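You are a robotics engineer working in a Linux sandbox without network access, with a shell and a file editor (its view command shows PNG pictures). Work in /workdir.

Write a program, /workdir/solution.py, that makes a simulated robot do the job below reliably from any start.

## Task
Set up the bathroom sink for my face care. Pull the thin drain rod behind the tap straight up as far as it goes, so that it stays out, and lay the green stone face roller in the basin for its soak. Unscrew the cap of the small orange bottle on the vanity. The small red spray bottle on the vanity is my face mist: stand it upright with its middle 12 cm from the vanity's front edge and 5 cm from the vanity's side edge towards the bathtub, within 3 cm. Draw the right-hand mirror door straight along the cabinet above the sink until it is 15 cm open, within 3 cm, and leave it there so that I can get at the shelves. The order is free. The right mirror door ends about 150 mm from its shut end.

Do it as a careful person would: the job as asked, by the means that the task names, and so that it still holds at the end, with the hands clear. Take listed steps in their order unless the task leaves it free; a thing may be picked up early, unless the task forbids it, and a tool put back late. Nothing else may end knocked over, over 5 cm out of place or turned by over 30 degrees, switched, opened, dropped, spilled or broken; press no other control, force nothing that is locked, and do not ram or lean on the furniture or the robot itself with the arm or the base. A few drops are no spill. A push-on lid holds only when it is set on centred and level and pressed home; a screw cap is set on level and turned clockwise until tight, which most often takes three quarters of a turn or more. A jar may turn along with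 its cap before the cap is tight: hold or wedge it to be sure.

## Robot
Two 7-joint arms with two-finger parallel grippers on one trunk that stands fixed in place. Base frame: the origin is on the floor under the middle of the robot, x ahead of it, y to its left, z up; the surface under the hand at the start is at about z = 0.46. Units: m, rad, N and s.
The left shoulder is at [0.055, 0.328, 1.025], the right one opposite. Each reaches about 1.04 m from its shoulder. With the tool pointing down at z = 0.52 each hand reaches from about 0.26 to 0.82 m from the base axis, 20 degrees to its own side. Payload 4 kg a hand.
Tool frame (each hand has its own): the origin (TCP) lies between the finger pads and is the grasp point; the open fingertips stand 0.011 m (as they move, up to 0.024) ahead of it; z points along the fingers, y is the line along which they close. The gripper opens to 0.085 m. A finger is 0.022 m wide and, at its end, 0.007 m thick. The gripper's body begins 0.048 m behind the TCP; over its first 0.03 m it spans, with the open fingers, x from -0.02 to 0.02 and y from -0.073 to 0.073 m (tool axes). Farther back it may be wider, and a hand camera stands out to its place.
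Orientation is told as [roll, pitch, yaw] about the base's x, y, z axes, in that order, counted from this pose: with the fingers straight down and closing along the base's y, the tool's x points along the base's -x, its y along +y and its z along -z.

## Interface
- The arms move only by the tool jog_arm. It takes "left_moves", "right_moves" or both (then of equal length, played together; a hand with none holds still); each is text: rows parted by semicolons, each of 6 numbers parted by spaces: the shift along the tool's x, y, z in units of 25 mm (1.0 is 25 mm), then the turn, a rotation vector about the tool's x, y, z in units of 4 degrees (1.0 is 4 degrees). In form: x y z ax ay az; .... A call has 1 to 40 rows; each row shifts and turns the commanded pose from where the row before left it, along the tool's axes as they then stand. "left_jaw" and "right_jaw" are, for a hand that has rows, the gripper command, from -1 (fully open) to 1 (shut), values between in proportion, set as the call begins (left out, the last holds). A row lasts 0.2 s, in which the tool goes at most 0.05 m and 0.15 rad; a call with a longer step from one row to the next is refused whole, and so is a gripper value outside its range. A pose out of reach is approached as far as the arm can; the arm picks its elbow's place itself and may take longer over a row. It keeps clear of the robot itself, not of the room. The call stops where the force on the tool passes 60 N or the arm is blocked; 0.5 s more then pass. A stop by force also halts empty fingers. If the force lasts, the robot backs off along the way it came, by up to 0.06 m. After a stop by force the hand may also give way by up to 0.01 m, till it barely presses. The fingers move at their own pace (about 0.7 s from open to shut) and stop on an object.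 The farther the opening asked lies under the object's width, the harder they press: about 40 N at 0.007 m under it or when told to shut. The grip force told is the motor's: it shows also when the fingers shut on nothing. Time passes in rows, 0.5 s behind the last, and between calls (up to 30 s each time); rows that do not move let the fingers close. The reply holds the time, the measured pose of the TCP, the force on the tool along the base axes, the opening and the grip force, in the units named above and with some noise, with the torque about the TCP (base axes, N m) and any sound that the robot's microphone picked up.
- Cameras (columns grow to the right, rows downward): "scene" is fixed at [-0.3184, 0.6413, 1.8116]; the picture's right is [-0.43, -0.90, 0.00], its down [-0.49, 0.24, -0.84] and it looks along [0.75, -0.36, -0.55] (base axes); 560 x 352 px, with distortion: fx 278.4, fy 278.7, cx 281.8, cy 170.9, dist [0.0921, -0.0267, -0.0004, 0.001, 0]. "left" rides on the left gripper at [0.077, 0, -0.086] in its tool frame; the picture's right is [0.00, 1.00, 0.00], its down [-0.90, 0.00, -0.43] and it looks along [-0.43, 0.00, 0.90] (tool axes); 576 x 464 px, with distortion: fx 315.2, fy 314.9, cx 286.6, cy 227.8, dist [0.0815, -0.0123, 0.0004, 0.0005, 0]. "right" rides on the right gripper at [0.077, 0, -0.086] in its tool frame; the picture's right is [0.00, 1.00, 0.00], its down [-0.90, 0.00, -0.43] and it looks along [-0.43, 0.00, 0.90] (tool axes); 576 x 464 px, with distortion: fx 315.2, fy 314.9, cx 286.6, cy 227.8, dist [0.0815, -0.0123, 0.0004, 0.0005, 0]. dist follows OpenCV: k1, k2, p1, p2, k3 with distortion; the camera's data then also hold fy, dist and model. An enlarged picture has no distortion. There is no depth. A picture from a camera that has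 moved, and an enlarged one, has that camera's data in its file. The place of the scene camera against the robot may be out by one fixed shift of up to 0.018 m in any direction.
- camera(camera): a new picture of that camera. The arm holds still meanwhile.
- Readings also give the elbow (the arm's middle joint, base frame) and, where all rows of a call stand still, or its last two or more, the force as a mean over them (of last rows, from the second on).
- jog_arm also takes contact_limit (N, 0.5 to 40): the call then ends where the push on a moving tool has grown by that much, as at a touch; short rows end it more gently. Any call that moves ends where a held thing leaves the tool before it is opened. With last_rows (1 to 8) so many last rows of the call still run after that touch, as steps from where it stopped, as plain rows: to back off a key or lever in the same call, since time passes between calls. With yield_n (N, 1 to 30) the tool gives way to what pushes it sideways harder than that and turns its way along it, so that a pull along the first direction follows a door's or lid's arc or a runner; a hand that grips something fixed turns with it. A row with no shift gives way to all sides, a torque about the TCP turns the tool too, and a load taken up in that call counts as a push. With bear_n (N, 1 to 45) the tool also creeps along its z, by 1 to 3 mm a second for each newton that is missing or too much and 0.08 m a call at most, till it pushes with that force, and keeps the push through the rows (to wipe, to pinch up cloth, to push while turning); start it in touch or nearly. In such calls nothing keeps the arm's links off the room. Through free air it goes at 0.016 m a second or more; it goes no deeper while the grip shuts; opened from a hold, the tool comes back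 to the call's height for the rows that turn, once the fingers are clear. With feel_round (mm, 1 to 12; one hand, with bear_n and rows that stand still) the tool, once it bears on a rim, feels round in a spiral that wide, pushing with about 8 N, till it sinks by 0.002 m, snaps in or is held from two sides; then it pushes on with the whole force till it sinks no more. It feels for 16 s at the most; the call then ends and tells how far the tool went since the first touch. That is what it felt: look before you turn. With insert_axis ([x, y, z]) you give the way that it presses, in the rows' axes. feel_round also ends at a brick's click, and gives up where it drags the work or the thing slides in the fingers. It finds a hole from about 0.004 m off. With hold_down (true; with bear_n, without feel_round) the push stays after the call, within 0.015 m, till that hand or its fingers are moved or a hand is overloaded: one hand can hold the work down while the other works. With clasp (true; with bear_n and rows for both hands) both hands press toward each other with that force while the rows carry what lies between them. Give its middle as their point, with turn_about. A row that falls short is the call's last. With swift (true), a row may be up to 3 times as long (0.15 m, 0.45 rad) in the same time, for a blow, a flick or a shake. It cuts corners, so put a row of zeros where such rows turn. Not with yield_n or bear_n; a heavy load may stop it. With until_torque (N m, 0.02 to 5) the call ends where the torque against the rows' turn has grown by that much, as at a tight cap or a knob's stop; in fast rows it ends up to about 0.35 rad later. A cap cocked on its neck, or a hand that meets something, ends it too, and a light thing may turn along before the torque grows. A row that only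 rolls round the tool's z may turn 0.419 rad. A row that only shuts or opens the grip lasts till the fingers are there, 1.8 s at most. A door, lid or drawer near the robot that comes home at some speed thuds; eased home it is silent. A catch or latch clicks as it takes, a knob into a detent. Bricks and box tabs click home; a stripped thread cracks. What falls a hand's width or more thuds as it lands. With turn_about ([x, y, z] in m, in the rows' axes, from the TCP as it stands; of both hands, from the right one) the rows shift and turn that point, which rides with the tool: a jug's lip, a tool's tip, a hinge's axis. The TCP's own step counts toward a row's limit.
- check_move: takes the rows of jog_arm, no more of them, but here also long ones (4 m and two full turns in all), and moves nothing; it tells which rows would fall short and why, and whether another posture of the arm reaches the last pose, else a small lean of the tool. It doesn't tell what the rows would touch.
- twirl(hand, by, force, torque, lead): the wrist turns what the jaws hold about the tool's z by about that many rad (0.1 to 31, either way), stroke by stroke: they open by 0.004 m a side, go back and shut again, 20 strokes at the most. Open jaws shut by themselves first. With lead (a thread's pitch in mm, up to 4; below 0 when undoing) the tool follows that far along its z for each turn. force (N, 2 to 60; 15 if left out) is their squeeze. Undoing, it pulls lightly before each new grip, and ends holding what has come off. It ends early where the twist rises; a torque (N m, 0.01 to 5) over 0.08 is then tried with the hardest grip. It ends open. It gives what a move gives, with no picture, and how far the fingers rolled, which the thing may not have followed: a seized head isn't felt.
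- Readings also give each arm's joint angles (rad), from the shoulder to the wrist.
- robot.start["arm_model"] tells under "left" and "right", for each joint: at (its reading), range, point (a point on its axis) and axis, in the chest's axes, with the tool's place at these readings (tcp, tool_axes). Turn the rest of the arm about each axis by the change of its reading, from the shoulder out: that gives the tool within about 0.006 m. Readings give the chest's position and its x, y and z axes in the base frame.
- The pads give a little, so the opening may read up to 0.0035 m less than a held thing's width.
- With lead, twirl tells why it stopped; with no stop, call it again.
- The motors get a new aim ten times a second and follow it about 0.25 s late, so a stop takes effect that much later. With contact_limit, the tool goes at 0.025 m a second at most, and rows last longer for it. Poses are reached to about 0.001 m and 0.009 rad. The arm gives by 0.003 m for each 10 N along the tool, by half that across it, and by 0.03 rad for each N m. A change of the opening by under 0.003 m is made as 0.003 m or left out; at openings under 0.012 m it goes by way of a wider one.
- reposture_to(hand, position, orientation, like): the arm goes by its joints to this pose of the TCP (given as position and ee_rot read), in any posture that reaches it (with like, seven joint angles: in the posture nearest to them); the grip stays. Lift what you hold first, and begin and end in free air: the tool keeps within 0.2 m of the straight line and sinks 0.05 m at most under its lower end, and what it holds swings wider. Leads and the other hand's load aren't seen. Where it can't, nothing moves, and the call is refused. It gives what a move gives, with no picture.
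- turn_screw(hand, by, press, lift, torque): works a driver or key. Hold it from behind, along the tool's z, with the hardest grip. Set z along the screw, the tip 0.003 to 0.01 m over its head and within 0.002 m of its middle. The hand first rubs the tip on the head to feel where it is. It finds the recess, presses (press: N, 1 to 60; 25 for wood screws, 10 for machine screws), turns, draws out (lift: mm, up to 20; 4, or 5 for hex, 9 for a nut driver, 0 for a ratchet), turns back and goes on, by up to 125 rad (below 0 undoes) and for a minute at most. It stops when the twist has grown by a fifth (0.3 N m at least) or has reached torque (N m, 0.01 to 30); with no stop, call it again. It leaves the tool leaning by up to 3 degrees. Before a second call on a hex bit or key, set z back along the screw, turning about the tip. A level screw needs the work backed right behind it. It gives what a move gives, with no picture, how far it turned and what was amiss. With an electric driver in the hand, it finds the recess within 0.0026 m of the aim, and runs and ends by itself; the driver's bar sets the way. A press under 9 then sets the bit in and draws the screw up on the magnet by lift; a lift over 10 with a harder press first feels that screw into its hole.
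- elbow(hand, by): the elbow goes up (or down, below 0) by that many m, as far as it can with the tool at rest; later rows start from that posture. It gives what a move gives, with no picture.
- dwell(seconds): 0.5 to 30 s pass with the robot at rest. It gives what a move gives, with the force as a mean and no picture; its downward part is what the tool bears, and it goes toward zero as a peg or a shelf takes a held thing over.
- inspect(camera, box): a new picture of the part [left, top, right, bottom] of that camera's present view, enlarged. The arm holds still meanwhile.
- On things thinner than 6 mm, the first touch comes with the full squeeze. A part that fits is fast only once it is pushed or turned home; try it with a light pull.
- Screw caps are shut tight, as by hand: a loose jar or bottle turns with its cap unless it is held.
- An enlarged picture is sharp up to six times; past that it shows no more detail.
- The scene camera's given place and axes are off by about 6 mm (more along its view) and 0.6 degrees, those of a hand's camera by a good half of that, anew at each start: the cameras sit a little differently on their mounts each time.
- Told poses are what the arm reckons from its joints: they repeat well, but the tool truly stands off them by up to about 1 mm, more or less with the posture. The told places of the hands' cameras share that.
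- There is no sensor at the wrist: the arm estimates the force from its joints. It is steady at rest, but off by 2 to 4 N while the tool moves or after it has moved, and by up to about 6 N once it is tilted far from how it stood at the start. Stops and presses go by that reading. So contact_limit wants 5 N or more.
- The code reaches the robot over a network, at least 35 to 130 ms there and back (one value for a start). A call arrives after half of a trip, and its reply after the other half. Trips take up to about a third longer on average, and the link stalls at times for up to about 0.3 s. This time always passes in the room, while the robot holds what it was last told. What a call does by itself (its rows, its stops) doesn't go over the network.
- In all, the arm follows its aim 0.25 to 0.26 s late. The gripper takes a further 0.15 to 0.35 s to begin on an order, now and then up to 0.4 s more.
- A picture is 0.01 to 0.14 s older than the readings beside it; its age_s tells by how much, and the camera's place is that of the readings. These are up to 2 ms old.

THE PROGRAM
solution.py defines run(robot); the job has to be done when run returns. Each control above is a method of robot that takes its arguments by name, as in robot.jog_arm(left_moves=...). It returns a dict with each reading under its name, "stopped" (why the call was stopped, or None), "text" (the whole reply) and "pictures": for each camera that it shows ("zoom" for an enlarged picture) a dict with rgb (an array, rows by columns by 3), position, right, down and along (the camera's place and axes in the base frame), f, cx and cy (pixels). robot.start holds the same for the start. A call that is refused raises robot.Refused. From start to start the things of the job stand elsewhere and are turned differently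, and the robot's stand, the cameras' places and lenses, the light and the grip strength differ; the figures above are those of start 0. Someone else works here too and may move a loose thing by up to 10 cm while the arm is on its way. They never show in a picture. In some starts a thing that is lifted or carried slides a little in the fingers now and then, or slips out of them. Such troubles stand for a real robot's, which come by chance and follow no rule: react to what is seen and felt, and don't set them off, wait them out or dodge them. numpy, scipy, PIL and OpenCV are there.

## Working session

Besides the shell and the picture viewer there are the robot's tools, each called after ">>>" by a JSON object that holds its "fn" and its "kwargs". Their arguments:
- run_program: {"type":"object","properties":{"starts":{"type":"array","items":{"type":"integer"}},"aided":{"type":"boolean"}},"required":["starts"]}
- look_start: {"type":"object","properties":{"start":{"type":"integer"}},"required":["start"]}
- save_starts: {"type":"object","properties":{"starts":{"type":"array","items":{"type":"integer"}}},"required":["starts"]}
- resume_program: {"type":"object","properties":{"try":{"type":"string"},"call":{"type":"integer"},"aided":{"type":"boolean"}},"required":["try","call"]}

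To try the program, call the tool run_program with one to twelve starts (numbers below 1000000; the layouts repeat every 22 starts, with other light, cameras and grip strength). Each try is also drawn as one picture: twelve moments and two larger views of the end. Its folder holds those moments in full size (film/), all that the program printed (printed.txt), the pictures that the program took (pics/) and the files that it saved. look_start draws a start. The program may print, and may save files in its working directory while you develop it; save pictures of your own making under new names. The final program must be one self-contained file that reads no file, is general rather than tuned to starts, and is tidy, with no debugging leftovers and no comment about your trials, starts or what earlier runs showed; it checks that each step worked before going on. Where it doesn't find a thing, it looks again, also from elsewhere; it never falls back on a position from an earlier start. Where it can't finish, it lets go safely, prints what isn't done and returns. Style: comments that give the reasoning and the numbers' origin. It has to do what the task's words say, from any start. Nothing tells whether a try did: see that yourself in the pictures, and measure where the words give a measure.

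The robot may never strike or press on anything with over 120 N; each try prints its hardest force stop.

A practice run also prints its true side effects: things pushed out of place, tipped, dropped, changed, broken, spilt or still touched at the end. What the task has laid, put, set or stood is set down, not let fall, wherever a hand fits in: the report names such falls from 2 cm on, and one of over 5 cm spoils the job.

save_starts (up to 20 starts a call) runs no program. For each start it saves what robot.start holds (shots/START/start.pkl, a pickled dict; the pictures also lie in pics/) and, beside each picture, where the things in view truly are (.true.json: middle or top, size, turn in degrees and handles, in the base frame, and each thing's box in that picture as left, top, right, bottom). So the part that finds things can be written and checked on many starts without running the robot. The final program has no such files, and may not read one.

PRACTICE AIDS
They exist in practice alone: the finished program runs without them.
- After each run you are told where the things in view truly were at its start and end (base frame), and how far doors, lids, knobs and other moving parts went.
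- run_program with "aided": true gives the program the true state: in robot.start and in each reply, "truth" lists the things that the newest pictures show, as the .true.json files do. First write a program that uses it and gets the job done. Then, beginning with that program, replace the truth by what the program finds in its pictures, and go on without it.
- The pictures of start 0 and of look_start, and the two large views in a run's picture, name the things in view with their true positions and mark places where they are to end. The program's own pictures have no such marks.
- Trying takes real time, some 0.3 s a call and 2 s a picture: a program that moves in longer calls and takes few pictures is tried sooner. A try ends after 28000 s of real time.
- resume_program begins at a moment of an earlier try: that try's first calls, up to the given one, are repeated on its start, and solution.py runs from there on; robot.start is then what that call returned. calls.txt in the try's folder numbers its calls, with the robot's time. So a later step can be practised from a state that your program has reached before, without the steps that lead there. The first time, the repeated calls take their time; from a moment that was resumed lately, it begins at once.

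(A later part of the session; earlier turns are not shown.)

```bash
cd /workdir && cat build.sh && wc -l src/*.py && cat src/a_head.py src/b_geo.py
```

```text
cat src/[a-z]_*.py > sol.py
   84 src/a_head.py
  101 src/b_geo.py
  297 src/c_see.py
  295 src/d_plan.py
  144 src/e_move.py
  249 src/f_job.py
    1 src/y_debug.py
 1171 total
"""Set up a bathroom sink for face care with a two-armed robot.

The program finds the vanity in the pictures and then works in its frame: the
origin is on the floor under the drain, x points at the wall, y at the bathtub,
z up.  Sizes and places of the fixtures in that frame were measured from
pictures; the loose things are looked for anew before each grasp.  Each step is
planned on a sphere model of the arms against a box-and-cylinder model of the
room, and is checked by grip width, force or a picture before the next begins.
Units are m, rad and N unless a name or comment says degrees.
"""
from collections import namedtuple
from itertools import product

import cv2
import numpy as np
from scipy.ndimage import map_coordinates
from scipy.optimize import least_squares
from scipy.spatial.transform import Rotation

HANDS = ("left", "right")
UP = np.array([0.0, 0.0, 1.0])

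# --- The fixtures, in the vanity's frame ---
TOP = 0.829                                     # height of the vanity's top
FRONT, BACK, RACK_SIDE, TUB_SIDE = -0.245, 0.248, -0.313, 0.323     # its edges
BASIN_MIDDLE, BASIN_HALF = np.array([-0.033, 0.0]), np.array([0.133, 0.2])
BASIN_FLOOR = 0.706
KNOB = np.array([0.201, 0.013, 0.885])          # the drain rod's knob, pushed in
KNOB_RADIUS, KNOB_HEIGHT, ROD_TRAVEL = 0.0055, 0.01, 0.02
HANDLE = np.array([0.155, 0.063, 1.447])        # the right door's handle, door shut
HANDLE_SIZE = np.array([0.014, 0.014, 0.056])
MIRROR = HANDLE[0] + HANDLE_SIZE[0] / 2

# --- The loose things ---
# Outlines of round things: (radius, height over the foot).  The two small
# bottles have the same body.
BOTTLE_RADIUS = 0.017
BOTTLE_BODY = [(0.015, 0.0), (BOTTLE_RADIUS, 0.003), (BOTTLE_RADIUS, 0.057), (0.0145, 0.065)]
CAP_RADIUS, CAP_FOOT, CAP_HEIGHT = 0.0115, 0.071, 0.015
SPRAY_HEAD_RADIUS, MIST_HEIGHT = 0.009, 0.098
ROLLER_LENGTH, ROLLER_THICKNESS = 0.134, 0.012      # the thickness is its handle's

# What the arms keep clear of.  Boxes: x from, to, y from, to, z from, to.
ROOM_BOXES = {
    "vanity doors": (-0.28, 0.3, -0.3, 0.3, 0.0, 0.69),
    "splash back": (BACK, 0.4, RACK_SIDE, TUB_SIDE, 0.0, 0.925),
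    "wall": (0.268, 1.0, -2.0, 2.0, 0.0, 3.0),
    "cabinet": (MIRROR, 0.4, -0.215, 0.425, 1.305, 3.0),
    "cabinet sill": (0.14, 0.4, -0.215, 0.425, 1.305, 1.34),
    "handle": (0.148, 0.17, 0.055, 0.35, 1.415, 1.48),      # all along its way
    "tap plate": (0.14, 0.195, -0.07, 0.095, 0.8, 0.85),
    "spout": (0.033, 0.145, -0.001, 0.027, 0.86, 0.905),
    "spout foot": (0.14, 0.18, -0.003, 0.029, 0.8, 0.88),
    "cold lever": (0.16, 0.18, -0.112, -0.04, 0.88, 0.922),
    "hot lever": (0.16, 0.18, 0.066, 0.142, 0.88, 0.922),
    "tubes": (0.17, 0.25, 0.15, 0.27, 0.8, 1.01),
    "sprayer head": (0.1, 0.2, -0.27, -0.205, 0.93, 1.03),
    "plugs and leads": (0.2, 0.3, -0.4, -0.13, 0.85, 1.2),
    "rack": (0.01, 0.4, -1.2, -0.39, 0.0, 1.7),
    "curling iron": (-0.06, 0.3, -0.41, -0.325, 0.0, 0.872),
    "curtain, low": (-0.17, 0.4, 0.365, 0.75, 0.0, 1.0),
    "curtain, middle": (-0.13, 0.4, 0.39, 0.75, 1.0, 1.4),
    "curtain, high": (-0.1, 0.4, 0.42, 0.75, 1.4, 3.0),
    "tub and toilet": (-2.0, 1.0, -2.0, 2.0, 0.0, 0.6),
    "curtain rail": (-2.0, 1.0, -2.0, 2.0, 1.85, 3.0),
    "towels": (-2.0, -1.07, -2.0, 2.0, 0.0, 3.0),
    "wall shelf": (-2.0, -0.99, -2.0, 0.75, 1.48, 3.0),
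    "far wall": (-2.0, 1.0, -2.0, -1.25, 0.0, 3.0),
}
# Upright cylinders: x, y, radius, z from, to.
ROOM_CYLINDERS = {
    "cold valve": (0.168, -0.04, 0.023, 0.8, 0.897),
    "hot valve": (0.168, 0.066, 0.023, 0.8, 0.897),
    "soap": (0.1, 0.228, 0.039, 0.8, 0.955),
    "soap neck": (0.1, 0.228, 0.016, 0.8, 1.01),
    "soap nozzle": (0.088, 0.214, 0.028, 0.98, 1.01),
    "lotion": (0.159, 0.285, 0.035, 0.8, 1.062),
    "beard wash": (0.192, -0.158, 0.03, 0.8, 1.01),
    "sprayer": (0.155, -0.238, 0.042, 0.8, 0.95),
}
# The robot's own beam, mast and head, in the base frame.
BODY_BOXES = np.array([(-0.09, 0.19, -0.46, 0.46, 0.0, 0.745),
                       (-0.075, -0.005, -0.035, 0.035, 0.0, 1.55),
                       (-0.11, 0.11, -0.1, 0.1, 1.48, 1.64)])


# -------------------------------------------------------------- geometry ----

def about_z(angle):
    return Rotation.from_rotvec(angle * UP).as_matrix()


def pose(place, axes):
    """A 4 x 4 pose from a place and the axes as columns."""
    matrix = np.eye(4)
    matrix[:3, :3], matrix[:3, 3] = axes, place
    return matrix


def level_pose(x, y, turn):
    return pose([x, y, 0.0], about_z(turn))


def moved(frame, points):
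    return np.asarray(points, float) @ frame[:3, :3].T + frame[:3, 3]


def shifted(tool, shift):
    result = np.array(tool)
    result[..., :3, 3] += shift
    return result


def backed(tool, distance):
    """The pose drawn back along the fingers."""
    return shifted(tool, -distance * tool[:3, 2])


def swung(tool, point, angle):
    """The pose turned about the vertical through a point."""
    turn = about_z(angle)
    return pose(point + turn @ (tool[:3, 3] - point), turn @ tool[:3, :3])


def aimed(heading, dip, camera_up=True):
    """Tool axes with the fingers pointing along a heading and dip degrees down.

    The fingers close level; the camera (tool x) lies above or below them.
    """
    heading, dip = np.radians([heading, dip])
    ahead = np.array([np.cos(heading), np.sin(heading), 0.0])
    z = ahead * np.cos(dip) - UP * np.sin(dip)
    x = (ahead * np.sin(dip) + UP * np.cos(dip)) * (1 if camera_up else -1)
    return np.column_stack([x, np.cross(z, x), z])


def gap_between(start, end):
    """The shift and the rotation vector, in the outer frame, from poses to poses."""
    turn = Rotation.from_matrix(end[..., :3, :3] @ np.swapaxes(start[..., :3, :3], -1, -2))
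    return end[..., :3, 3] - start[..., :3, 3], turn.as_rotvec()


def straight_way(start, end, step, turn_step):
    """Evenly spaced poses from just after start to end."""
    shift, turn = gap_between(start, end)
    count = max(1, int(np.ceil(max(np.linalg.norm(shift, axis=-1).max() / step,
                                   np.linalg.norm(turn, axis=-1).max() / turn_step) - 1e-6)))
    way = []
    for share in np.arange(1, count + 1) / count:
        between = shifted(start, share * shift)
        between[..., :3, :3] = Rotation.from_rotvec(share * turn).as_matrix() @ start[..., :3, :3]
        way.append(between)
    return way


def box_distances(points, boxes):
    """Signed distances (..., boxes) of points from boxes."""
    return _solid_distance([np.maximum(boxes[:, 2 * k] - points[..., k, None],
                                       points[..., k, None] - boxes[:, 2 * k + 1])
                            for k in range(3)])


def cylinder_distances(points, cylinders):
    x, y, radius, foot, top = cylinders.T
    return _solid_distance([np.hypot(points[..., 0, None] - x, points[..., 1, None] - y) - radius,
                            np.maximum(foot - points[..., 2, None], points[..., 2, None] - top)])


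def _solid_distance(beyond):
    outside = np.sqrt(sum(np.maximum(part, 0) ** 2 for part in beyond))
    return outside + np.minimum(np.maximum.reduce(beyond), 0)


def basin_radius(points):
    """0 at the basin's middle, 1 on its rim."""
    return np.linalg.norm((np.asarray(points)[..., :2] - BASIN_MIDDLE) / BASIN_HALF, axis=-1)


def vanity_distance(points):
    """Distance from the vanity: a block with half an ellipsoid taken out of it."""
    block = box_distances(points, np.array([(FRONT, 0.4, RACK_SIDE, TUB_SIDE, 0.0, TOP)]))[..., 0]
    depth = TOP - BASIN_FLOOR
    below = np.maximum(TOP - points[..., 2], 0) / depth
    hollow = (1 - np.hypot(basin_radius(points), below)) * depth
    return np.where(hollow > 0, np.hypot(hollow, np.maximum(block, 0)), np.maximum(block, hollow))
```

```bash
cd /workdir && cat src/c_see.py
```

```text
# ---------------------------------------------------------------- seeing ----

class View:
    """A picture without distortion, and the camera's place in the base frame."""

    def __init__(self, picture):
        self.focal = np.array([picture["f"], picture.get("fy", picture["f"])])
        self.centre = np.array([picture["cx"], picture["cy"]])
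        rgb = np.asarray(picture["rgb"], np.float32) / 255
        if picture.get("dist") is not None:
            lens = np.eye(3)
            lens[[0, 1], [0, 1]], lens[:2, 2] = self.focal, self.centre
            rgb = cv2.undistort(rgb, lens, np.asarray(picture["dist"], float))
        self.rgb = cv2.GaussianBlur(rgb, (0, 0), 0.6)       # against the grain
        self.grey = self.rgb.mean(axis=2)
        self.place = np.asarray(picture["position"], float)
        self.axes = np.column_stack([picture[k] for k in ("right", "down", "along")])
        self.mount = np.zeros(6)    # the camera's shift and turn on its mount
        self.frame = np.eye(4)      # the frame in which points are given

    def pixels(self, points, frame=None, mount=None):
        """Where points show; those behind the camera go far outside the picture."""
        frame = self.frame if frame is None else frame
        mount = self.mount if mount is None else mount
        seen = (moved(frame, points) - self.place) @ self.axes - mount[:3]
        seen = seen @ Rotation.from_rotvec(mount[3:]).as_matrix()
        depth = np.maximum(seen[..., 2:], 1e-6)
        return np.clip(seen[..., :2] / depth * self.focal + self.centre, -1e4, 1e4)

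    def from_above(self, field, xs, ys, height):
        """A field of the picture laid out on a level grid; NaN where not in view."""
        grid = np.stack(np.meshgrid(xs, ys, [height], indexing="ij"), axis=-1)[:, :, 0]
        spots = self.pixels(grid).astype(np.float32)
        return cv2.remap(field.astype(np.float32), spots, None, cv2.INTER_LINEAR,
                         borderValue=np.nan)


def ramp(value, low, high):
    """0 at low, 1 at high, straight between them."""
    return np.clip((value - low) / (high - low), 0, 1)


def sample(field, spots):
    return map_coordinates(field, [spots[..., 1], spots[..., 0]], order=1, cval=np.nan)


def trace_edges(field, corners, sides, reach):
    """Find the field's steepest fall within reach pixels of an outline.

    sides lists pairs of corners, with the inside on the right of each as the
    picture shows it; None takes the corners' convex hull.  Returns for each
    point found its two corners, its share between them, the outward normal
    and the place; and the number of points that were in view.
    """
    if sides is None:
        hull = cv2.convexHull(corners.astype(np.float32), returnPoints=False).ravel()
        sides = np.column_stack([hull, np.roll(hull, -1)])
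    first, second = np.asarray(sides).T
    along = corners[second] - corners[first]
    length = np.maximum(np.linalg.norm(along, axis=1), 1e-6)
    ends = np.cumsum(length)
    marks = np.arange(0.5, ends[-1], max(1.5, ends[-1] / 400))
    k = np.searchsorted(ends, marks)
    share = (1 - (ends[k] - marks) / length[k])[:, None]
    normal = along[k][:, ::-1] * [1, -1] / length[k, None]
    base = corners[first[k]] + share * along[k]
    steps = np.arange(-reach - 1.5, reach + 1.6, 0.5)
    profile = sample(field, base[:, None] + steps[:, None] * normal[:, None])
    in_view = np.isfinite(profile).all(axis=1)
    fall = np.nan_to_num(profile[:, :-4] - profile[:, 4:])      # over two pixels
    peak = fall[:, 1:-1].argmax(axis=1) + 1
    before, at, after = (fall[np.arange(len(k)), peak + d] for d in (-1, 0, 1))
    between = np.clip((after - before) / np.maximum(2 * (2 * at - before - after), 1e-6), -1, 1)
    place = base + (steps[peak + 2] + 0.5 * between)[:, None] * normal
    good = in_view & (at > 0.1)     # the grain's falls stay under 0.05
    return (first[k][good], second[k][good], share[good], normal[good], place[good]), in_view.sum()


def fit_outlines(outlines, guess, spread, reaches=(8, 4, 2.5)):
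    """Fit parameters so that a model's outlines lie on the pictures' edges.

    outlines(parameters) lists (field, corners, sides) as trace_edges takes them;
    spread is how far each parameter may be from the guess.  Returns the
    parameters and the part of the visible outline that lies on an edge.
    """
    guess, spread = np.asarray(guess, float), np.asarray(spread, float)
    change = np.zeros(len(guess))
    for reach in reaches:
        traced = [trace_edges(*outline, reach) for outline in outlines(guess + change * spread)]

        def misses(trial):
            rows = [((place - px[i] * (1 - t) - px[j] * t) * normal).sum(axis=1)
                    for ((i, j, t, normal, place), _), (_, px, _)
                    in zip(traced, outlines(guess + trial * spread))]
            return np.concatenate(rows + [trial])

        change = least_squares(misses, change, loss="cauchy", f_scale=max(1.0, reach / 4)).x
    on_edge = (np.abs(misses(change)[:-len(guess)]) < 1.5).sum()
    return guess + change * spread, on_edge / max(sum(count for _, count in traced), 30)


def find_vanity(views):
    """The vanity's frame to a few cm, and how well it matches (0 to 1).

    Its top is a bright, warm rectangle with darker things beyond its front and
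    side edges.  That pattern is tried at every place and turn on a 1 cm grid.
    """
    cell = 0.01
    xs, ys = np.arange(-0.5, 1.7, cell), np.arange(-1.5, 1.5, cell)
    maps = []
    for view in views:
        red, green, blue = view.rgb.transpose(2, 0, 1)
        warmth = (red - blue) / (red + blue + 0.05)
        bright = view.grey / max(np.percentile(view.grey, 97), 0.3)
        cream = ramp(bright, 0.5, 0.8) * ramp(warmth, 0.0, 0.04) * ramp(warmth, 0.45, 0.3)
        maps.append(np.nan_to_num(view.from_above(cream, xs, ys, TOP)))
    cream = np.max(maps, axis=0)    # what one camera has hidden, another may see
    near = np.stack(np.meshgrid(*2 * [np.arange(-50, 51) * cell], indexing="ij"), axis=-1)
    best = (-1.0, None)
    for turn in np.radians(np.arange(-180, 180, 3)):
        axes = about_z(turn)[:2, :2]
        x, y = np.moveaxis(near @ axes, -1, 0)
        beyond = np.maximum.reduce([FRONT - x, RACK_SIDE - y, y - TUB_SIDE])
        free = x < 0.08     # bottles and the tap stand farther back
        inside = (free & (beyond < 0)) * (1.0 + 2.0 * (beyond > -0.06))
        outside = free & (beyond > 0) & (beyond < 0.07)
        score = cv2.filter2D(cream, -1, inside / inside.sum() - outside / outside.sum(),
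                             borderType=cv2.BORDER_CONSTANT)
        robot_x = -(xs[:, None] * axes[0, 0] + ys[None, :] * axes[1, 0])
        score[robot_x > FRONT - 0.1] = -1       # the robot stands before the front edge
        i, j = np.unravel_index(score.argmax(), score.shape)
        if score[i, j] > best[0]:
            best = (score[i, j], np.array([xs[i], ys[j], turn]))
    return best[1], best[0]


def finger_outlines(view, tool, width, mount):
    """The outlines of the two finger pads, which are dark before a bright ground.

    tool is the hand's pose in the base frame.  A pad is 0.022 wide and 0.007
    thick; the sides stop 0.002 short of its rounded corners.
    """
    tip, face = tip_lead(width), width / 2
    corners = np.array([(0.0107, face + 0.006, tip - 0.0003), (0.0107, face + 0.001, tip - 0.0003),
                        (0.009, face, tip), (-0.009, face, tip),
                        (-0.011, face, tip - 0.003), (-0.011, face, tip - 0.025)])
    sides = np.array([(0, 1), (2, 3), (4, 5)])
    return [(-view.grey, view.pixels(corners * [1, sign, 1], tool, mount), sides[:, ::-sign])
            for sign in (-1, 1)]


def top_outline(view, frame, mount):
    """The side and front edges of the vanity's top, as far as no bottles hide them."""
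    corners = [(0.08, RACK_SIDE, TOP), (FRONT, RACK_SIDE, TOP),
               (FRONT, TUB_SIDE, TOP), (0.0, TUB_SIDE, TOP)]
    return view.grey, view.pixels(corners, frame, mount), [(0, 1), (1, 2), (2, 3)]


# A hand camera sits off its told place by some 3 mm and 0.35 degrees in all.
MOUNT_SPREAD = np.array(3 * [0.003] + 3 * [0.004])


def fit_mount(view, tool, width):
    """A hand camera's shift on its mount, from where the fingers show."""
    return fit_outlines(lambda mount: finger_outlines(view, tool, width, mount),
                        np.zeros(6), MOUNT_SPREAD, reaches=(20, 8, 3))


def fit_vanity(shots, place, mount):
    """The vanity's place and the camera's mount together, from views of one hand.

    shots lists (view, tool, width).  Views from two sides tell the camera's turn
    on its mount from the vanity's place; the fingers tell its shift.
    """
    place, _ = fit_outlines(
        lambda p: [top_outline(view, level_pose(*p), mount) for view, _, _ in shots],
        place, (0.03, 0.03, 0.1), reaches=(35, 15, 6))

    def outlines(p):
        return [outline for view, tool, width in shots for outline in
                [top_outline(view, level_pose(*p[:3]), p[3:])]
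                + finger_outlines(view, tool, width, p[3:])]

    both, share = fit_outlines(outlines, np.r_[place, mount], np.r_[0.01, 0.01, 0.02, MOUNT_SPREAD],
                               reaches=(5, 3))
    return both[:3], both[3:], share


def colour_field(view, colour):
    """How much each pixel has a thing's colour (0 to 1), whatever the light."""
    hue, saturation, value = cv2.cvtColor(view.rgb, cv2.COLOR_RGB2HSV).transpose(2, 0, 1)
    middle, half, pale, full = COLOURS[colour]
    off = np.abs((hue - middle + 180) % 360 - 180)
    return ramp(off, 1.5 * half, half) * ramp(saturation, pale, full) * ramp(value, 0.06, 0.14)


# Hue and its half width in degrees; the saturation from which it counts, and fully.
COLOURS = {"orange": (24, 9, 0.4, 0.65), "red": (357, 12, 0.3, 0.55), "green": (135, 40, 0.06, 0.18)}


def round_points(foot, outline):
    """Points on the rings of an upright round thing."""
    angles = np.linspace(0, 2 * np.pi, 24, endpoint=False)
    ring = np.column_stack([np.cos(angles), np.sin(angles), 0 * angles])
    return np.concatenate([foot + radius * ring + height * UP for radius, height in outline])


def top_grid(cell):
    """A grid over the vanity's top: its x values, y values and points."""
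    xs = np.arange(FRONT - 0.03, BACK, cell)
    ys = np.arange(RACK_SIDE - 0.03, TUB_SIDE + 0.03, cell)
    return xs, ys, np.stack(np.meshgrid(xs, ys, [TOP], indexing="ij"), axis=-1)[:, :, 0]


def edge_room(points):
    """How far points lie inside the top's front and side edges."""
    x, y = np.asarray(points)[..., 0], np.asarray(points)[..., 1]
    return np.minimum.reduce([x - FRONT, y - RACK_SIDE, TUB_SIDE - y])


def unoccupied(points):
    """Which points of the top are free of the fixtures and of the standing clutter."""
    above = points + 0.01 * UP
    return ((box_distances(above, np.array(list(ROOM_BOXES.values()))).min(axis=-1) > 0.005)
            & (cylinder_distances(above, np.array(list(ROOM_CYLINDERS.values()))).min(axis=-1) > 0.005))


def find_bottle(views, colour):
    """The foot of the small upright bottle of that colour, or None.

    Every place on the top is tried: the colour has to show all up the bottle's
    axis and not beside it, and a white head above it counts in its favour.
    """
    _, _, grid = top_grid(0.003)
    grid = grid[(edge_room(grid) > -0.005) & (basin_radius(grid) > 0.9) & unoccupied(grid)]
    scores = []
    for view in views:
        across = np.cross(grid - moved(np.linalg.inv(view.frame), view.place), UP)
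        across /= np.maximum(np.linalg.norm(across, axis=-1, keepdims=True), 1e-6)

        def mean(field, sideways, heights):
            return np.mean([sample(field, view.pixels(grid + side * across + height * UP))
                            for side in sideways for height in heights], axis=0)

        field = colour_field(view, colour)
        body = mean(field, (-0.012, 0.0, 0.012), (0.0, 0.015, 0.03, 0.045))
        beside = mean(field, (-0.024, 0.024), (0.01, 0.04))
        white = ramp(view.rgb.min(axis=2) / (view.rgb.max(axis=2) + 1e-3), 0.6, 0.8)
        head = mean(white * ramp(view.grey, 0.25, 0.4), (-0.004, 0.004), (0.08, 0.086))
        scores.append(np.nan_to_num((body - beside) * (0.7 + 0.3 * head)))
    best = (0.7 * np.max(scores, axis=0) + 0.3 * np.mean(scores, axis=0)).argmax()
    views = [view for view, score in zip(views, scores) if score[best] > 0.35]
    if DEBUG: print('   bottle score', colour, [round(score[best], 2) for score in scores])
    if not views:
        return None
    # Blur shifts an edge of the colour field, but not one of a plain sum of channels.
    weights = np.float32({"orange": (1, 0, -2), "red": (1, -2, 0)}[colour])
    fields = [view.rgb @ weights for view in views]
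    place, share = fit_outlines(
        lambda p: [(field, view.pixels(round_points(np.r_[p, TOP], BOTTLE_BODY)), None)
                   for view, field in zip(views, fields)], grid[best, :2], (0.005, 0.005))
    if DEBUG: print('   bottle share', round(share, 2), grid[best, :2] - place)
    return np.r_[place, TOP] if share > 0.25 else None


def find_roller(views, height=TOP):
    """The roller's middle and its direction towards the head, or None.

    It shows as a green bar with a gap, the brass yoke, behind its wider end.
    height is that of the surface on which it is thought to lie.
    """
    cell = 0.0015
    xs, ys, grid = top_grid(cell)
    allowed = (edge_room(grid) > -0.03) & unoccupied(grid)
    found = []
    for view in views:
        field = colour_field(view, "green") * ramp(view.rgb[..., 1], 0.2, 0.3)
        green = allowed & (view.from_above(field, xs, ys, height + 0.007) > 0.5)
        green = cv2.morphologyEx(green.astype(np.uint8), cv2.MORPH_OPEN, np.ones((3, 3), np.uint8))
        count, labels = cv2.connectedComponents(cv2.dilate(green, np.ones((21, 21), np.uint8)))
        for label in range(1, count):
            points = grid[(labels == label) & (green > 0)][:, :2]
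            if len(points) * cell ** 2 < 0.0006:     # half of what the stone covers
                continue
            middle = points.mean(axis=0)
            axes = np.linalg.svd(points - middle, full_matrices=False)[2]
            along, across = ((points - middle) @ axes.T).T
            low, high = along.min(), along.max()
            head_ahead = np.ptp(across[along > high - 0.02]) > np.ptp(across[along < low + 0.02])
            misfit = abs(high - low - ROLLER_LENGTH)
            if DEBUG: print('   roller', round(high - low, 3), round(np.ptp(across), 3), len(points) * cell ** 2)
            if misfit < 0.02 and np.ptp(across) < 0.045:
                found.append((misfit, np.r_[middle + (low + high) / 2 * axes[0], height],
                              np.r_[axes[0] if head_ahead else -axes[0], 0.0]))
    return min(found, key=lambda entry: entry[0])[1:] if found else None
```

```bash
cd /workdir && cat src/d_plan.py src/e_move.py
```

```text
# -------------------------------------------------------------- planning ----

FULL_OPENING = 0.085
CAMERA_IN_TOOL = np.array([0.077, 0.0, -0.086])
CAMERA_DIP = 25.5       # degrees by which a hand camera looks towards its fingers
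FREE_MARGIN = 0.025     # clearance on the way from one piece of work to the next
JOINT_MARGIN = 0.12     # kept from the joints' ends, where the arm leaves its line
LINK_SLACK = 0.02       # added to the links' radii: the arm picks its elbow's place
# Spheres on the upper arm and on the forearm: share of the link's length, radius.
UPPER_ARM = np.array([(0.0, 0.065), (0.25, 0.055), (0.5, 0.05), (0.75, 0.055), (1.0, 0.07)])
FOREARM = np.array([(0.25, 0.055), (0.5, 0.045), (0.75, 0.045), (1.0, 0.055)])
LINKS = len(UPPER_ARM) + len(FOREARM)
PADS = slice(LINKS, LINKS + 12)     # the hand's first spheres are its finger pads
SAFE_HEIGHT = TOP + 0.13            # above the small things, wherever they stand


def tip_lead(width):
    """How far the fingertips stand ahead of the TCP: they swing on 0.057 m links."""
    return np.sqrt(0.0571 ** 2 - (width / 2 - 0.0049) ** 2) - 0.032


def hand_spheres(width):
    """Spheres (x, y, z, radius; tool frame) that fill out a hand, from its side views."""
    tip, face = tip_lead(width), width / 2
    knuckle = np.array([0.0, 0.052 + 0.06 * width, -0.068 - 0.15 * width, 0.015])
    heel = np.array([0.0, face + 0.018, tip - 0.049, 0.015])
    finger = [(x, face + 0.0035, tip - 0.004, 0.004) for x in (-0.007, 0.007)]
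    finger += [(x, face + 0.007, tip - back, 0.0075) for x in (-0.004, 0.004)
               for back in (0.013, 0.028)]
    finger += [(x, 0.7 * face + 0.011, tip - 0.062, 0.009) for x in (-0.012, 0.012)]
    finger += [heel, (heel + knuckle) / 2, knuckle,
               (0.0, 0.018, -0.071, 0.023),         # palm
               (-0.044, 0.008, -0.095, 0.012),      # connector box
               (0.06, 0.03, -0.153, 0.018)]         # the wrist's sensor bar
    middle = [(0.0, 0.0, -0.069, 0.022), (0.06, 0.0, -0.153, 0.018),
              (0.083, 0.0, -0.1, 0.018), (0.055, 0.0, -0.113, 0.01)]        # camera, its stalk
    middle += [(0.0, 0.0, -back, 0.04) for back in (0.125, 0.155, 0.185, 0.22, 0.255)]
    pairs = np.array(finger)[:, None] * [(1, 1, 1, 1), (1, -1, 1, 1)]
    return np.vstack([pairs.reshape(-1, 4), middle])


class Arm:
    """Kinematics of one arm for many postures at once, in the frame of `root`."""

    def __init__(self, model, root):
        self.root = root
        self.rest = np.array(model["at"])
        self.low, self.high = np.array(model["range"]).T
        self.points = np.array(model["point"])
        self.axes = np.array(model["axis"])
        self.axes /= np.linalg.norm(self.axes, axis=1, keepdims=True)
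        self.crosses = np.cross(np.eye(3), self.axes[:, None])
        tool_axes = Rotation.from_matrix(np.transpose(model["tool_axes"])).as_matrix()
        self.tool = pose(model["tcp"], tool_axes)

    @property
    def shoulder(self):
        return moved(self.root, self.points[1])

    def forward(self, joints):
        """The tool's poses, and a point on each joint's axis with that axis."""
        angles = (np.atleast_2d(joints) - self.rest)[..., None, None]
        turns = (np.eye(3) + np.sin(angles) * self.crosses
                 + (1 - np.cos(angles)) * (self.crosses @ self.crosses))
        turn, shift = self.root[None, :3, :3], self.root[None, :3, 3]
        points, axes = np.empty((2, len(angles), 7, 3))
        for k in range(7):
            points[:, k], axes[:, k] = turn @ self.points[k] + shift, turn @ self.axes[k]
            turn = turn @ turns[:, k]
            shift = points[:, k] - turn @ self.points[k]
        motion = np.tile(np.eye(4), (len(angles), 1, 1))
        motion[:, :3, :3], motion[:, :3, 3] = turn, shift
        return motion @ self.tool, points, axes

    def follow(self, joints, targets, rounds, damping=1e-4):
        """Go to the targets by least joint motion, which is how the real arm moves.

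        Returns the postures and whether each has arrived.
        """
        for remaining in range(rounds, -1, -1):
            tools, points, axes = self.forward(joints)
            shift, turn = gap_between(tools, targets)
            miss = np.concatenate([shift, 0.3 * turn], axis=1)      # 0.3 m: wrist to TCP
            if not remaining:
                return joints, np.linalg.norm(miss, axis=1) < 0.002
            rates = np.concatenate([np.cross(axes, tools[:, None, :3, 3] - points), 0.3 * axes], 2)
            gram = np.swapaxes(rates, 1, 2) @ rates + damping * np.eye(6)
            step = (rates @ np.linalg.solve(gram, miss[..., None]))[..., 0]
            joints = joints + step / np.maximum(1, np.abs(step).max(axis=1, keepdims=True) / 0.6)

    def solve(self, targets, rng, tries):
        """Postures for the targets from random beginnings, and each one's target."""
        wrists = targets[:, :3, 3] - 0.31 * targets[:, :3, 2]
        span = np.linalg.norm(wrists - self.shoulder, axis=1)
        # The links are 0.42 and 0.314 m long and the elbow bends by 2.53 at most.
        index = np.repeat(np.flatnonzero((span > 0.25) & (span < 0.735)), tries)
        joints = rng.uniform(self.low, self.high, (len(index), 7))
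        if not len(index):
            return joints, index
        joints[:, 3] = 1.5
        joints, _ = self.follow(joints, targets[index], 12, damping=3e-3)
        joints, arrived = self.follow(joints, targets[index], 4)
        joints = (joints + np.pi) % (2 * np.pi) - np.pi
        good = arrived & (self.joint_room(joints) > JOINT_MARGIN)
        return joints[good], index[good]

    def joint_room(self, joints):
        """How far the postures are from a joint's end or from the stretched arm."""
        room = np.minimum(joints - self.low, self.high - joints).min(axis=-1)
        return np.minimum(room, joints[..., 3] - 0.3)

    def spheres(self, joints, width):
        """Middles and radii of the spheres that fill out arm and hand."""
        tools, points, _ = self.forward(joints)
        shoulder, elbow, wrist = (points[:, k, None] for k in (1, 3, 5))
        hand = hand_spheres(width)
        middles = np.concatenate([
            shoulder + UPPER_ARM[:, :1] * (elbow - shoulder),
            elbow + FOREARM[:, :1] * (wrist - elbow),
            hand[:, :3] @ np.swapaxes(tools[:, :3, :3], 1, 2) + tools[:, None, :3, 3]], axis=1)
        return middles, np.concatenate([UPPER_ARM[:, 1], FOREARM[:, 1], hand[:, 3]])


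def sphere_gaps(middles, others, other_radii):
    """Each middle's distance from the nearest of the other spheres."""
    squares = ((middles ** 2).sum(-1)[..., None] + (others ** 2).sum(-1)[..., None, :]
               - 2 * middles @ np.swapaxes(others, -1, -2))
    return (np.sqrt(np.maximum(squares, 0)) - other_radii).min(axis=-1)


# A way to do a piece of work: the postures at the script's first and last pose.
Choice = namedtuple("Choice", "cost hand first last script option")


class Planner:
    """Picks postures and ways that keep an arm clear of the room and of the robot."""

    def __init__(self, start):
        self.chest = pose(start["chest position"], np.transpose(start["chest axes"]))
        self.arms = {hand: Arm(start["arm_model"][hand], self.chest) for hand in HANDS}
        self.frame = np.eye(4)
        self.things = {}        # name of a loose thing -> its cylinders
        self.stands = {}        # hand -> its arm's joints and its opening
        self.rng = np.random.default_rng(0)

    def set_frame(self, frame):
        self.frame = frame
        for arm in self.arms.values():
            arm.root = np.linalg.inv(frame) @ self.chest

    def room_distance(self, points, ignore=()):
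        """Distance of points from all in the room but the names in ignore."""
        boxes = [box for name, box in ROOM_BOXES.items() if name not in ignore]
        cylinders = list(ROOM_CYLINDERS.values())
        cylinders += [part for name, parts in self.things.items() if name not in ignore
                      for part in parts]
        points = np.asarray(points, np.float32)
        distance = np.minimum(box_distances(points, np.float32(boxes)).min(axis=-1),
                              cylinder_distances(points, np.float32(cylinders)).min(axis=-1))
        return distance if "vanity" in ignore else np.minimum(distance, vanity_distance(points))

    def clearance(self, hand, joints, width, touch=(), ignore=()):
        """The least gap between the arm and anything else, for each posture.

        The finger pads may come near what touch names; what ignore names is left out.
        """
        arm, upper, wrist = self.arms[hand], slice(len(UPPER_ARM)), slice(LINKS - 1, None)
        middles, radii = arm.spheres(joints, width)
        gaps = self.room_distance(middles, ignore)
        if touch:
            gaps[:, PADS] = self.room_distance(middles[:, PADS], ignore + touch)
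        other = other_hand(hand)
        gaps = np.minimum.reduce([
            gaps, box_distances(moved(self.frame, middles), BODY_BOXES).min(axis=-1),
            sphere_gaps(middles, *self.arms[other].spheres(*self.stands[other]))])
        # The hand can fold back on its own upper arm and on the post under the shoulder.
        post = np.array([(*arm.shoulder[:2], 0.06, 0.0, arm.shoulder[2])])
        gaps[:, wrist] = np.minimum.reduce([
            gaps[:, wrist], cylinder_distances(middles[:, wrist], post)[..., 0],
            sphere_gaps(middles[:, wrist], middles[:, upper], radii[upper])])
        gaps[:, :LINKS] -= LINK_SLACK
        return (gaps - radii)[:, 1:].min(axis=1)        # the shoulder can't move

    def run_through(self, hand, joints, scripts, legs, least):
        """Play scripts (rows of poses) from postures; keep those that stay clear.

        legs gives clearance()'s opening, touch and ignore from each pose to the next.
        Returns the rows kept, their least clearance, least joint room and last postures.
        """
        arm, kept = self.arms[hand], np.arange(len(joints))
        clear, room = np.full((2, len(joints)), np.inf)
        for k, leg in enumerate(legs):
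            for between in straight_way(scripts[:, k], scripts[:, k + 1], 0.015, 0.15):
                if not len(kept):
                    break
                after, arrived = arm.follow(joints, between[kept], 2)
                clear = np.minimum(clear, self.clearance(hand, after, *leg))
                room = np.minimum(room, arm.joint_room(after))
                # A leap of a joint in one step means that the way passes a singularity.
                good = (arrived & (clear > least) & (room > JOINT_MARGIN)
                        & (np.abs(after - joints).max(axis=1) < 0.3))
                joints, kept, clear, room = after[good], kept[good], clear[good], room[good]
        return kept, clear, room, joints

    def rank(self, hand, options, legs, least=0.002):
        """Rank options, each a script of poses and a cost, for one hand.

        Returns the choices that stay clear, the cheapest first.  Joint travel, tight
        gaps and joints near their ends add to the cost.
        """
        if not options:
            return []
        arm, (now, _) = self.arms[hand], self.stands[hand]
        scripts = np.array([script for script, _ in options])
        joints, index = arm.solve(scripts[:, 0], self.rng,
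                                  int(np.clip(6000 // len(options), 24, 200)))
        # Of postures that are nearly alike, one is enough.
        _, unique = np.unique(np.column_stack([index, np.round(joints / 0.7)]), axis=0,
                              return_index=True)
        joints, index = joints[unique], index[unique]
        travel = np.abs(joints - now)
        costs = (np.array([cost for _, cost in options])[index]
                 + 0.1 * travel.max(axis=1, initial=0) + 0.03 * travel.sum(axis=1))
        order, ranked = np.argsort(costs), []
        for batch in (order[k:k + 400] for k in range(0, len(order), 400)):
            batch = batch[self.clearance(hand, joints[batch], legs[0][0]) > 0.01]
            if len(batch):
                kept, clear, room, last = self.run_through(
                    hand, joints[batch], scripts[index[batch]], legs, least)
                tight = 2 * ramp(clear, least + 0.012, least) + 2 * ramp(room, 0.4, JOINT_MARGIN)
                ranked += [Choice(costs[k] + extra, hand, joints[k], end, scripts[index[k]], index[k])
                           for k, extra, end in zip(batch[kept], tight, last)]
            # The costs only rise from here on, so a cheap one can't be beaten.
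            if ranked and len(batch) and min(choice.cost for choice in ranked) < costs[batch].max():
                break
        return sorted(ranked, key=lambda choice: choice.cost)

    def find_way(self, hand, goal, width):
        """Postures that lead clear of everything to the goal (RRT-connect), or None."""
        arm, (start, _) = self.arms[hand], self.stands[hand]
        ends = np.array([start, goal])

        def margins(joints):
            """The clearance, and how far the TCP is from the loose things' layer."""
            layer = np.array([(FRONT, BACK, RACK_SIDE, TUB_SIDE, 0.0, SAFE_HEIGHT)])
            return np.column_stack([self.clearance(hand, joints, width),
                                    box_distances(arm.forward(joints)[0][:, :3, 3], layer)])

        at_ends = margins(ends) - [0.003, 0.01]

        def clear_part(a, b):
            """The last posture that can be reached going straight from a to b."""
            way = np.linspace(a, b, 2 + int(np.abs(b - a).sum() / 0.06))
            # Near its ends the way may be as tight as they are.
            needed = at_ends + np.linalg.norm(way[:, None] - ends, axis=2)[..., None] * [0.04, 0.08]
            blocked = (margins(way) < np.minimum(needed.min(axis=1), FREE_MARGIN)).any(axis=1)
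            return way[max(blocked.argmax() - 2, 0)] if blocked.any() else b

        def grow(tree, target):
            """Add the way from the tree's nearest posture towards the target."""
            near = min(tree, key=lambda way: np.abs(way[-1] - target).sum())
            tree.append(near + [clear_part(near[-1], target)])
            return tree[-1]

        trees, way = ([[start]], [[goal]]), None
        if clear_part(start, goal) is goal:
            return [goal]
        for attempt in range(1200):
            side = attempt % 2
            target = start + self.rng.random() * (goal - start)
            target = target + self.rng.normal(0, 0.4 + attempt / 400, 7)
            here = grow(trees[side], np.clip(target, arm.low + 0.2, arm.high - 0.2))
            there = grow(trees[1 - side], here[-1])
            if there[-1] is here[-1]:
                way = (here + there[-2::-1])[::-1 if side else 1]
                break
        if way is None:
            return None
        for _ in range(40):     # cut corners between points picked along the way
            i, j = sorted(self.rng.choice(len(way) - 1, 2, replace=len(way) < 3))
            a, b = (way[k] + self.rng.random() * (way[k + 1] - way[k]) for k in (i, j))
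            if i < j and clear_part(a, b) is b:
                way = way[:i + 1] + [a, b] + way[j + 1:]
        short = [0]
        while short[-1] < len(way) - 1:
            i = short[-1]
            short.append(next(j for j in range(len(way) - 1, i, -1)
                              if j == i + 1 or clear_part(way[i], way[j]) is way[j]))
        return [way[k] for k in short[1:]]


def other_hand(hand):
    return HANDS[1 - HANDS.index(hand)]


# ---------------------------------------------------------------- moving ----

ZERO_TURN = np.diag([-1.0, 1.0, -1.0])      # the tool's axes where ee_rot reads zero
ROW_SHIFT, ROW_TURN = 0.025, np.radians(4)  # the units of jog_arm's rows


class Trouble(Exception):
    """A step didn't work out; the message tells what was seen or felt."""


class Hands:
    """Moves the arms to poses in the vanity's frame and keeps the last readings."""

    def __init__(self, robot):
        self.robot = robot
        self.planner = Planner(robot.start)
        self.mounts = {hand: np.zeros(6) for hand in HANDS}
        self.aims = {}      # commanded poses, base frame: the rows count from these
        self.note(robot.start)
        for hand in HANDS:
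            self.resync(hand)

    def note(self, reply):
        self.reading = reply
        for hand in HANDS:
            self.planner.stands[hand] = (np.array(reply[f"{hand}_joint angles"]), self.width(hand))
        return reply["stopped"]

    def width(self, hand):
        return self.reading[f"{hand}_grip_width"]

    def force(self, hand):
        return np.array(self.reading[f"{hand}_force"]) @ self.planner.frame[:3, :3]

    def in_base(self, hand):
        turn = Rotation.from_euler("xyz", self.reading[f"{hand}_ee_rot"]).as_matrix()
        return pose(self.reading[f"{hand}_position"], turn @ ZERO_TURN)

    def tool(self, hand):
        """The tool's measured pose."""
        return np.linalg.inv(self.planner.frame) @ self.in_base(hand)

    def aim(self, hand):
        """The tool's commanded pose."""
        return np.linalg.inv(self.planner.frame) @ self.aims[hand]

    def resync(self, hand):
        self.aims[hand] = self.in_base(hand)

    def look(self, hand):
        """A new picture of a hand's camera."""
        view = View(self.robot.camera(camera=hand)["pictures"][hand])
        view.frame, view.mount = self.planner.frame, self.mounts[hand]
        return view

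    def jog(self, hand, targets, speed=0.1, **options):
        """Go straight from pose to pose; returns why the arm stopped early, or None."""
        rows, last = [], self.aims[hand]
        for target in targets:
            # A row lasts 0.2 s and may turn by 0.15.
            for step in straight_way(last, self.planner.frame @ target, speed * 0.2, 0.12):
                shift, turn = gap_between(last, step)
                row = np.r_[shift @ last[:3, :3] / ROW_SHIFT, turn @ last[:3, :3] / ROW_TURN]
                rows.append(" ".join(f"{value:.4f}" for value in row))
                last = step
        for k in range(0, len(rows), 40):
            stopped = self.note(self.robot.jog_arm(
                **{f"{hand}_moves": "; ".join(rows[k:k + 40])}, **options))
            if stopped:
                self.resync(hand)
                return stopped
        self.aims[hand] = last
        return None

    def line(self, hand, *targets, speed=0.1, **options):
        """Like jog, for ways on which nothing should stop the hand."""
        stopped = self.jog(hand, targets, speed, **options)
        miss = np.linalg.norm(self.tool(hand)[:3, 3] - targets[-1][:3, 3])
        if stopped or miss > 0.008:
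            self.resync(hand)
            raise Trouble(f"the {hand} hand ended {miss * 1000:.0f} mm off its aim ({stopped})")

    def grip(self, hand, width):
        """Ask for an opening, wait for the fingers and return the opening they reach."""
        jaw = float(np.clip(1 - 2 * width / FULL_OPENING, -1, 1))
        for rows in (1, 2):
            self.note(self.robot.jog_arm(**{f"{hand}_moves": "; ".join(rows * ["0 0 0 0 0 0"]),
                                            f"{hand}_jaw": jaw}))
        return self.width(hand)

    def reposture(self, hand, goal):
        """Go straight in joint space, in pieces that reposture_to takes as they are."""
        arm = self.planner.arms[hand]
        start = self.planner.stands[hand][0]
        way = np.linspace(start, goal, 61)
        tools = self.planner.frame @ arm.forward(way)[0]
        done = 0
        while done < 60:
            # It wants the tool near the straight line and not sinking under its ends.
            end = next(end for end in range(60, done, -1)
                       if np.abs(tools[done:end + 1, :3, 3] - np.linspace(
                           tools[done, :3, 3], tools[end, :3, 3], end + 1 - done)).max() < 0.035
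                       and np.abs(way[end] - way[done]).max() < 1.3)
            target = tools[end]
            angles = Rotation.from_matrix(target[:3, :3] @ ZERO_TURN).as_euler("xyz")
            try:
                stopped = self.note(self.robot.reposture_to(
                    hand=hand, position=target[:3, 3].tolist(), orientation=angles.tolist(),
                    like=way[end].tolist()))
            except self.robot.Refused as refusal:
                raise Trouble(f"the {hand} arm refused a move: {refusal}") from refusal
            self.aims[hand], done = target, end
            if stopped or np.abs(self.planner.stands[hand][0] - way[end]).max() > 0.5:
                self.resync(hand)
                raise Trouble(f"the {hand} arm didn't reach its posture ({stopped})")

    def travel(self, choices, width):
        """Go to the first pose of the best choice to which a way is found, and return it."""
        for choice in sorted(choices, key=lambda choice: choice.cost)[:5]:
            hand = choice.hand
            way = self.planner.find_way(hand, choice.first, max(width, self.width(hand)))
            if way is not None:
                for posture in way:
                    self.reposture(hand, posture)
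                if abs(width - self.width(hand)) > 0.003:
                    self.grip(hand, width)
                return choice
        raise Trouble("no clear way leads there" if choices else "no clear posture reaches it")

    def settle(self, hand, target, speed=0.05):
        """Go to a pose, and once more if the joints' play has left the tool beside it."""
        self.line(hand, target, speed=speed)
        miss = target[:3, 3] - self.tool(hand)[:3, 3]
        if np.linalg.norm(miss) > 0.001:
            self.line(hand, shifted(target, 0.7 * miss))

    def lower(self, hand, target):
        """Go down slowly until something bears the hand; returns whether it did.

        The stop takes effect 0.25 s late, which at 0.01 m/s adds some 8 N.
        """
        return self.jog(hand, [target], speed=0.01, contact_limit=5) is not None
```

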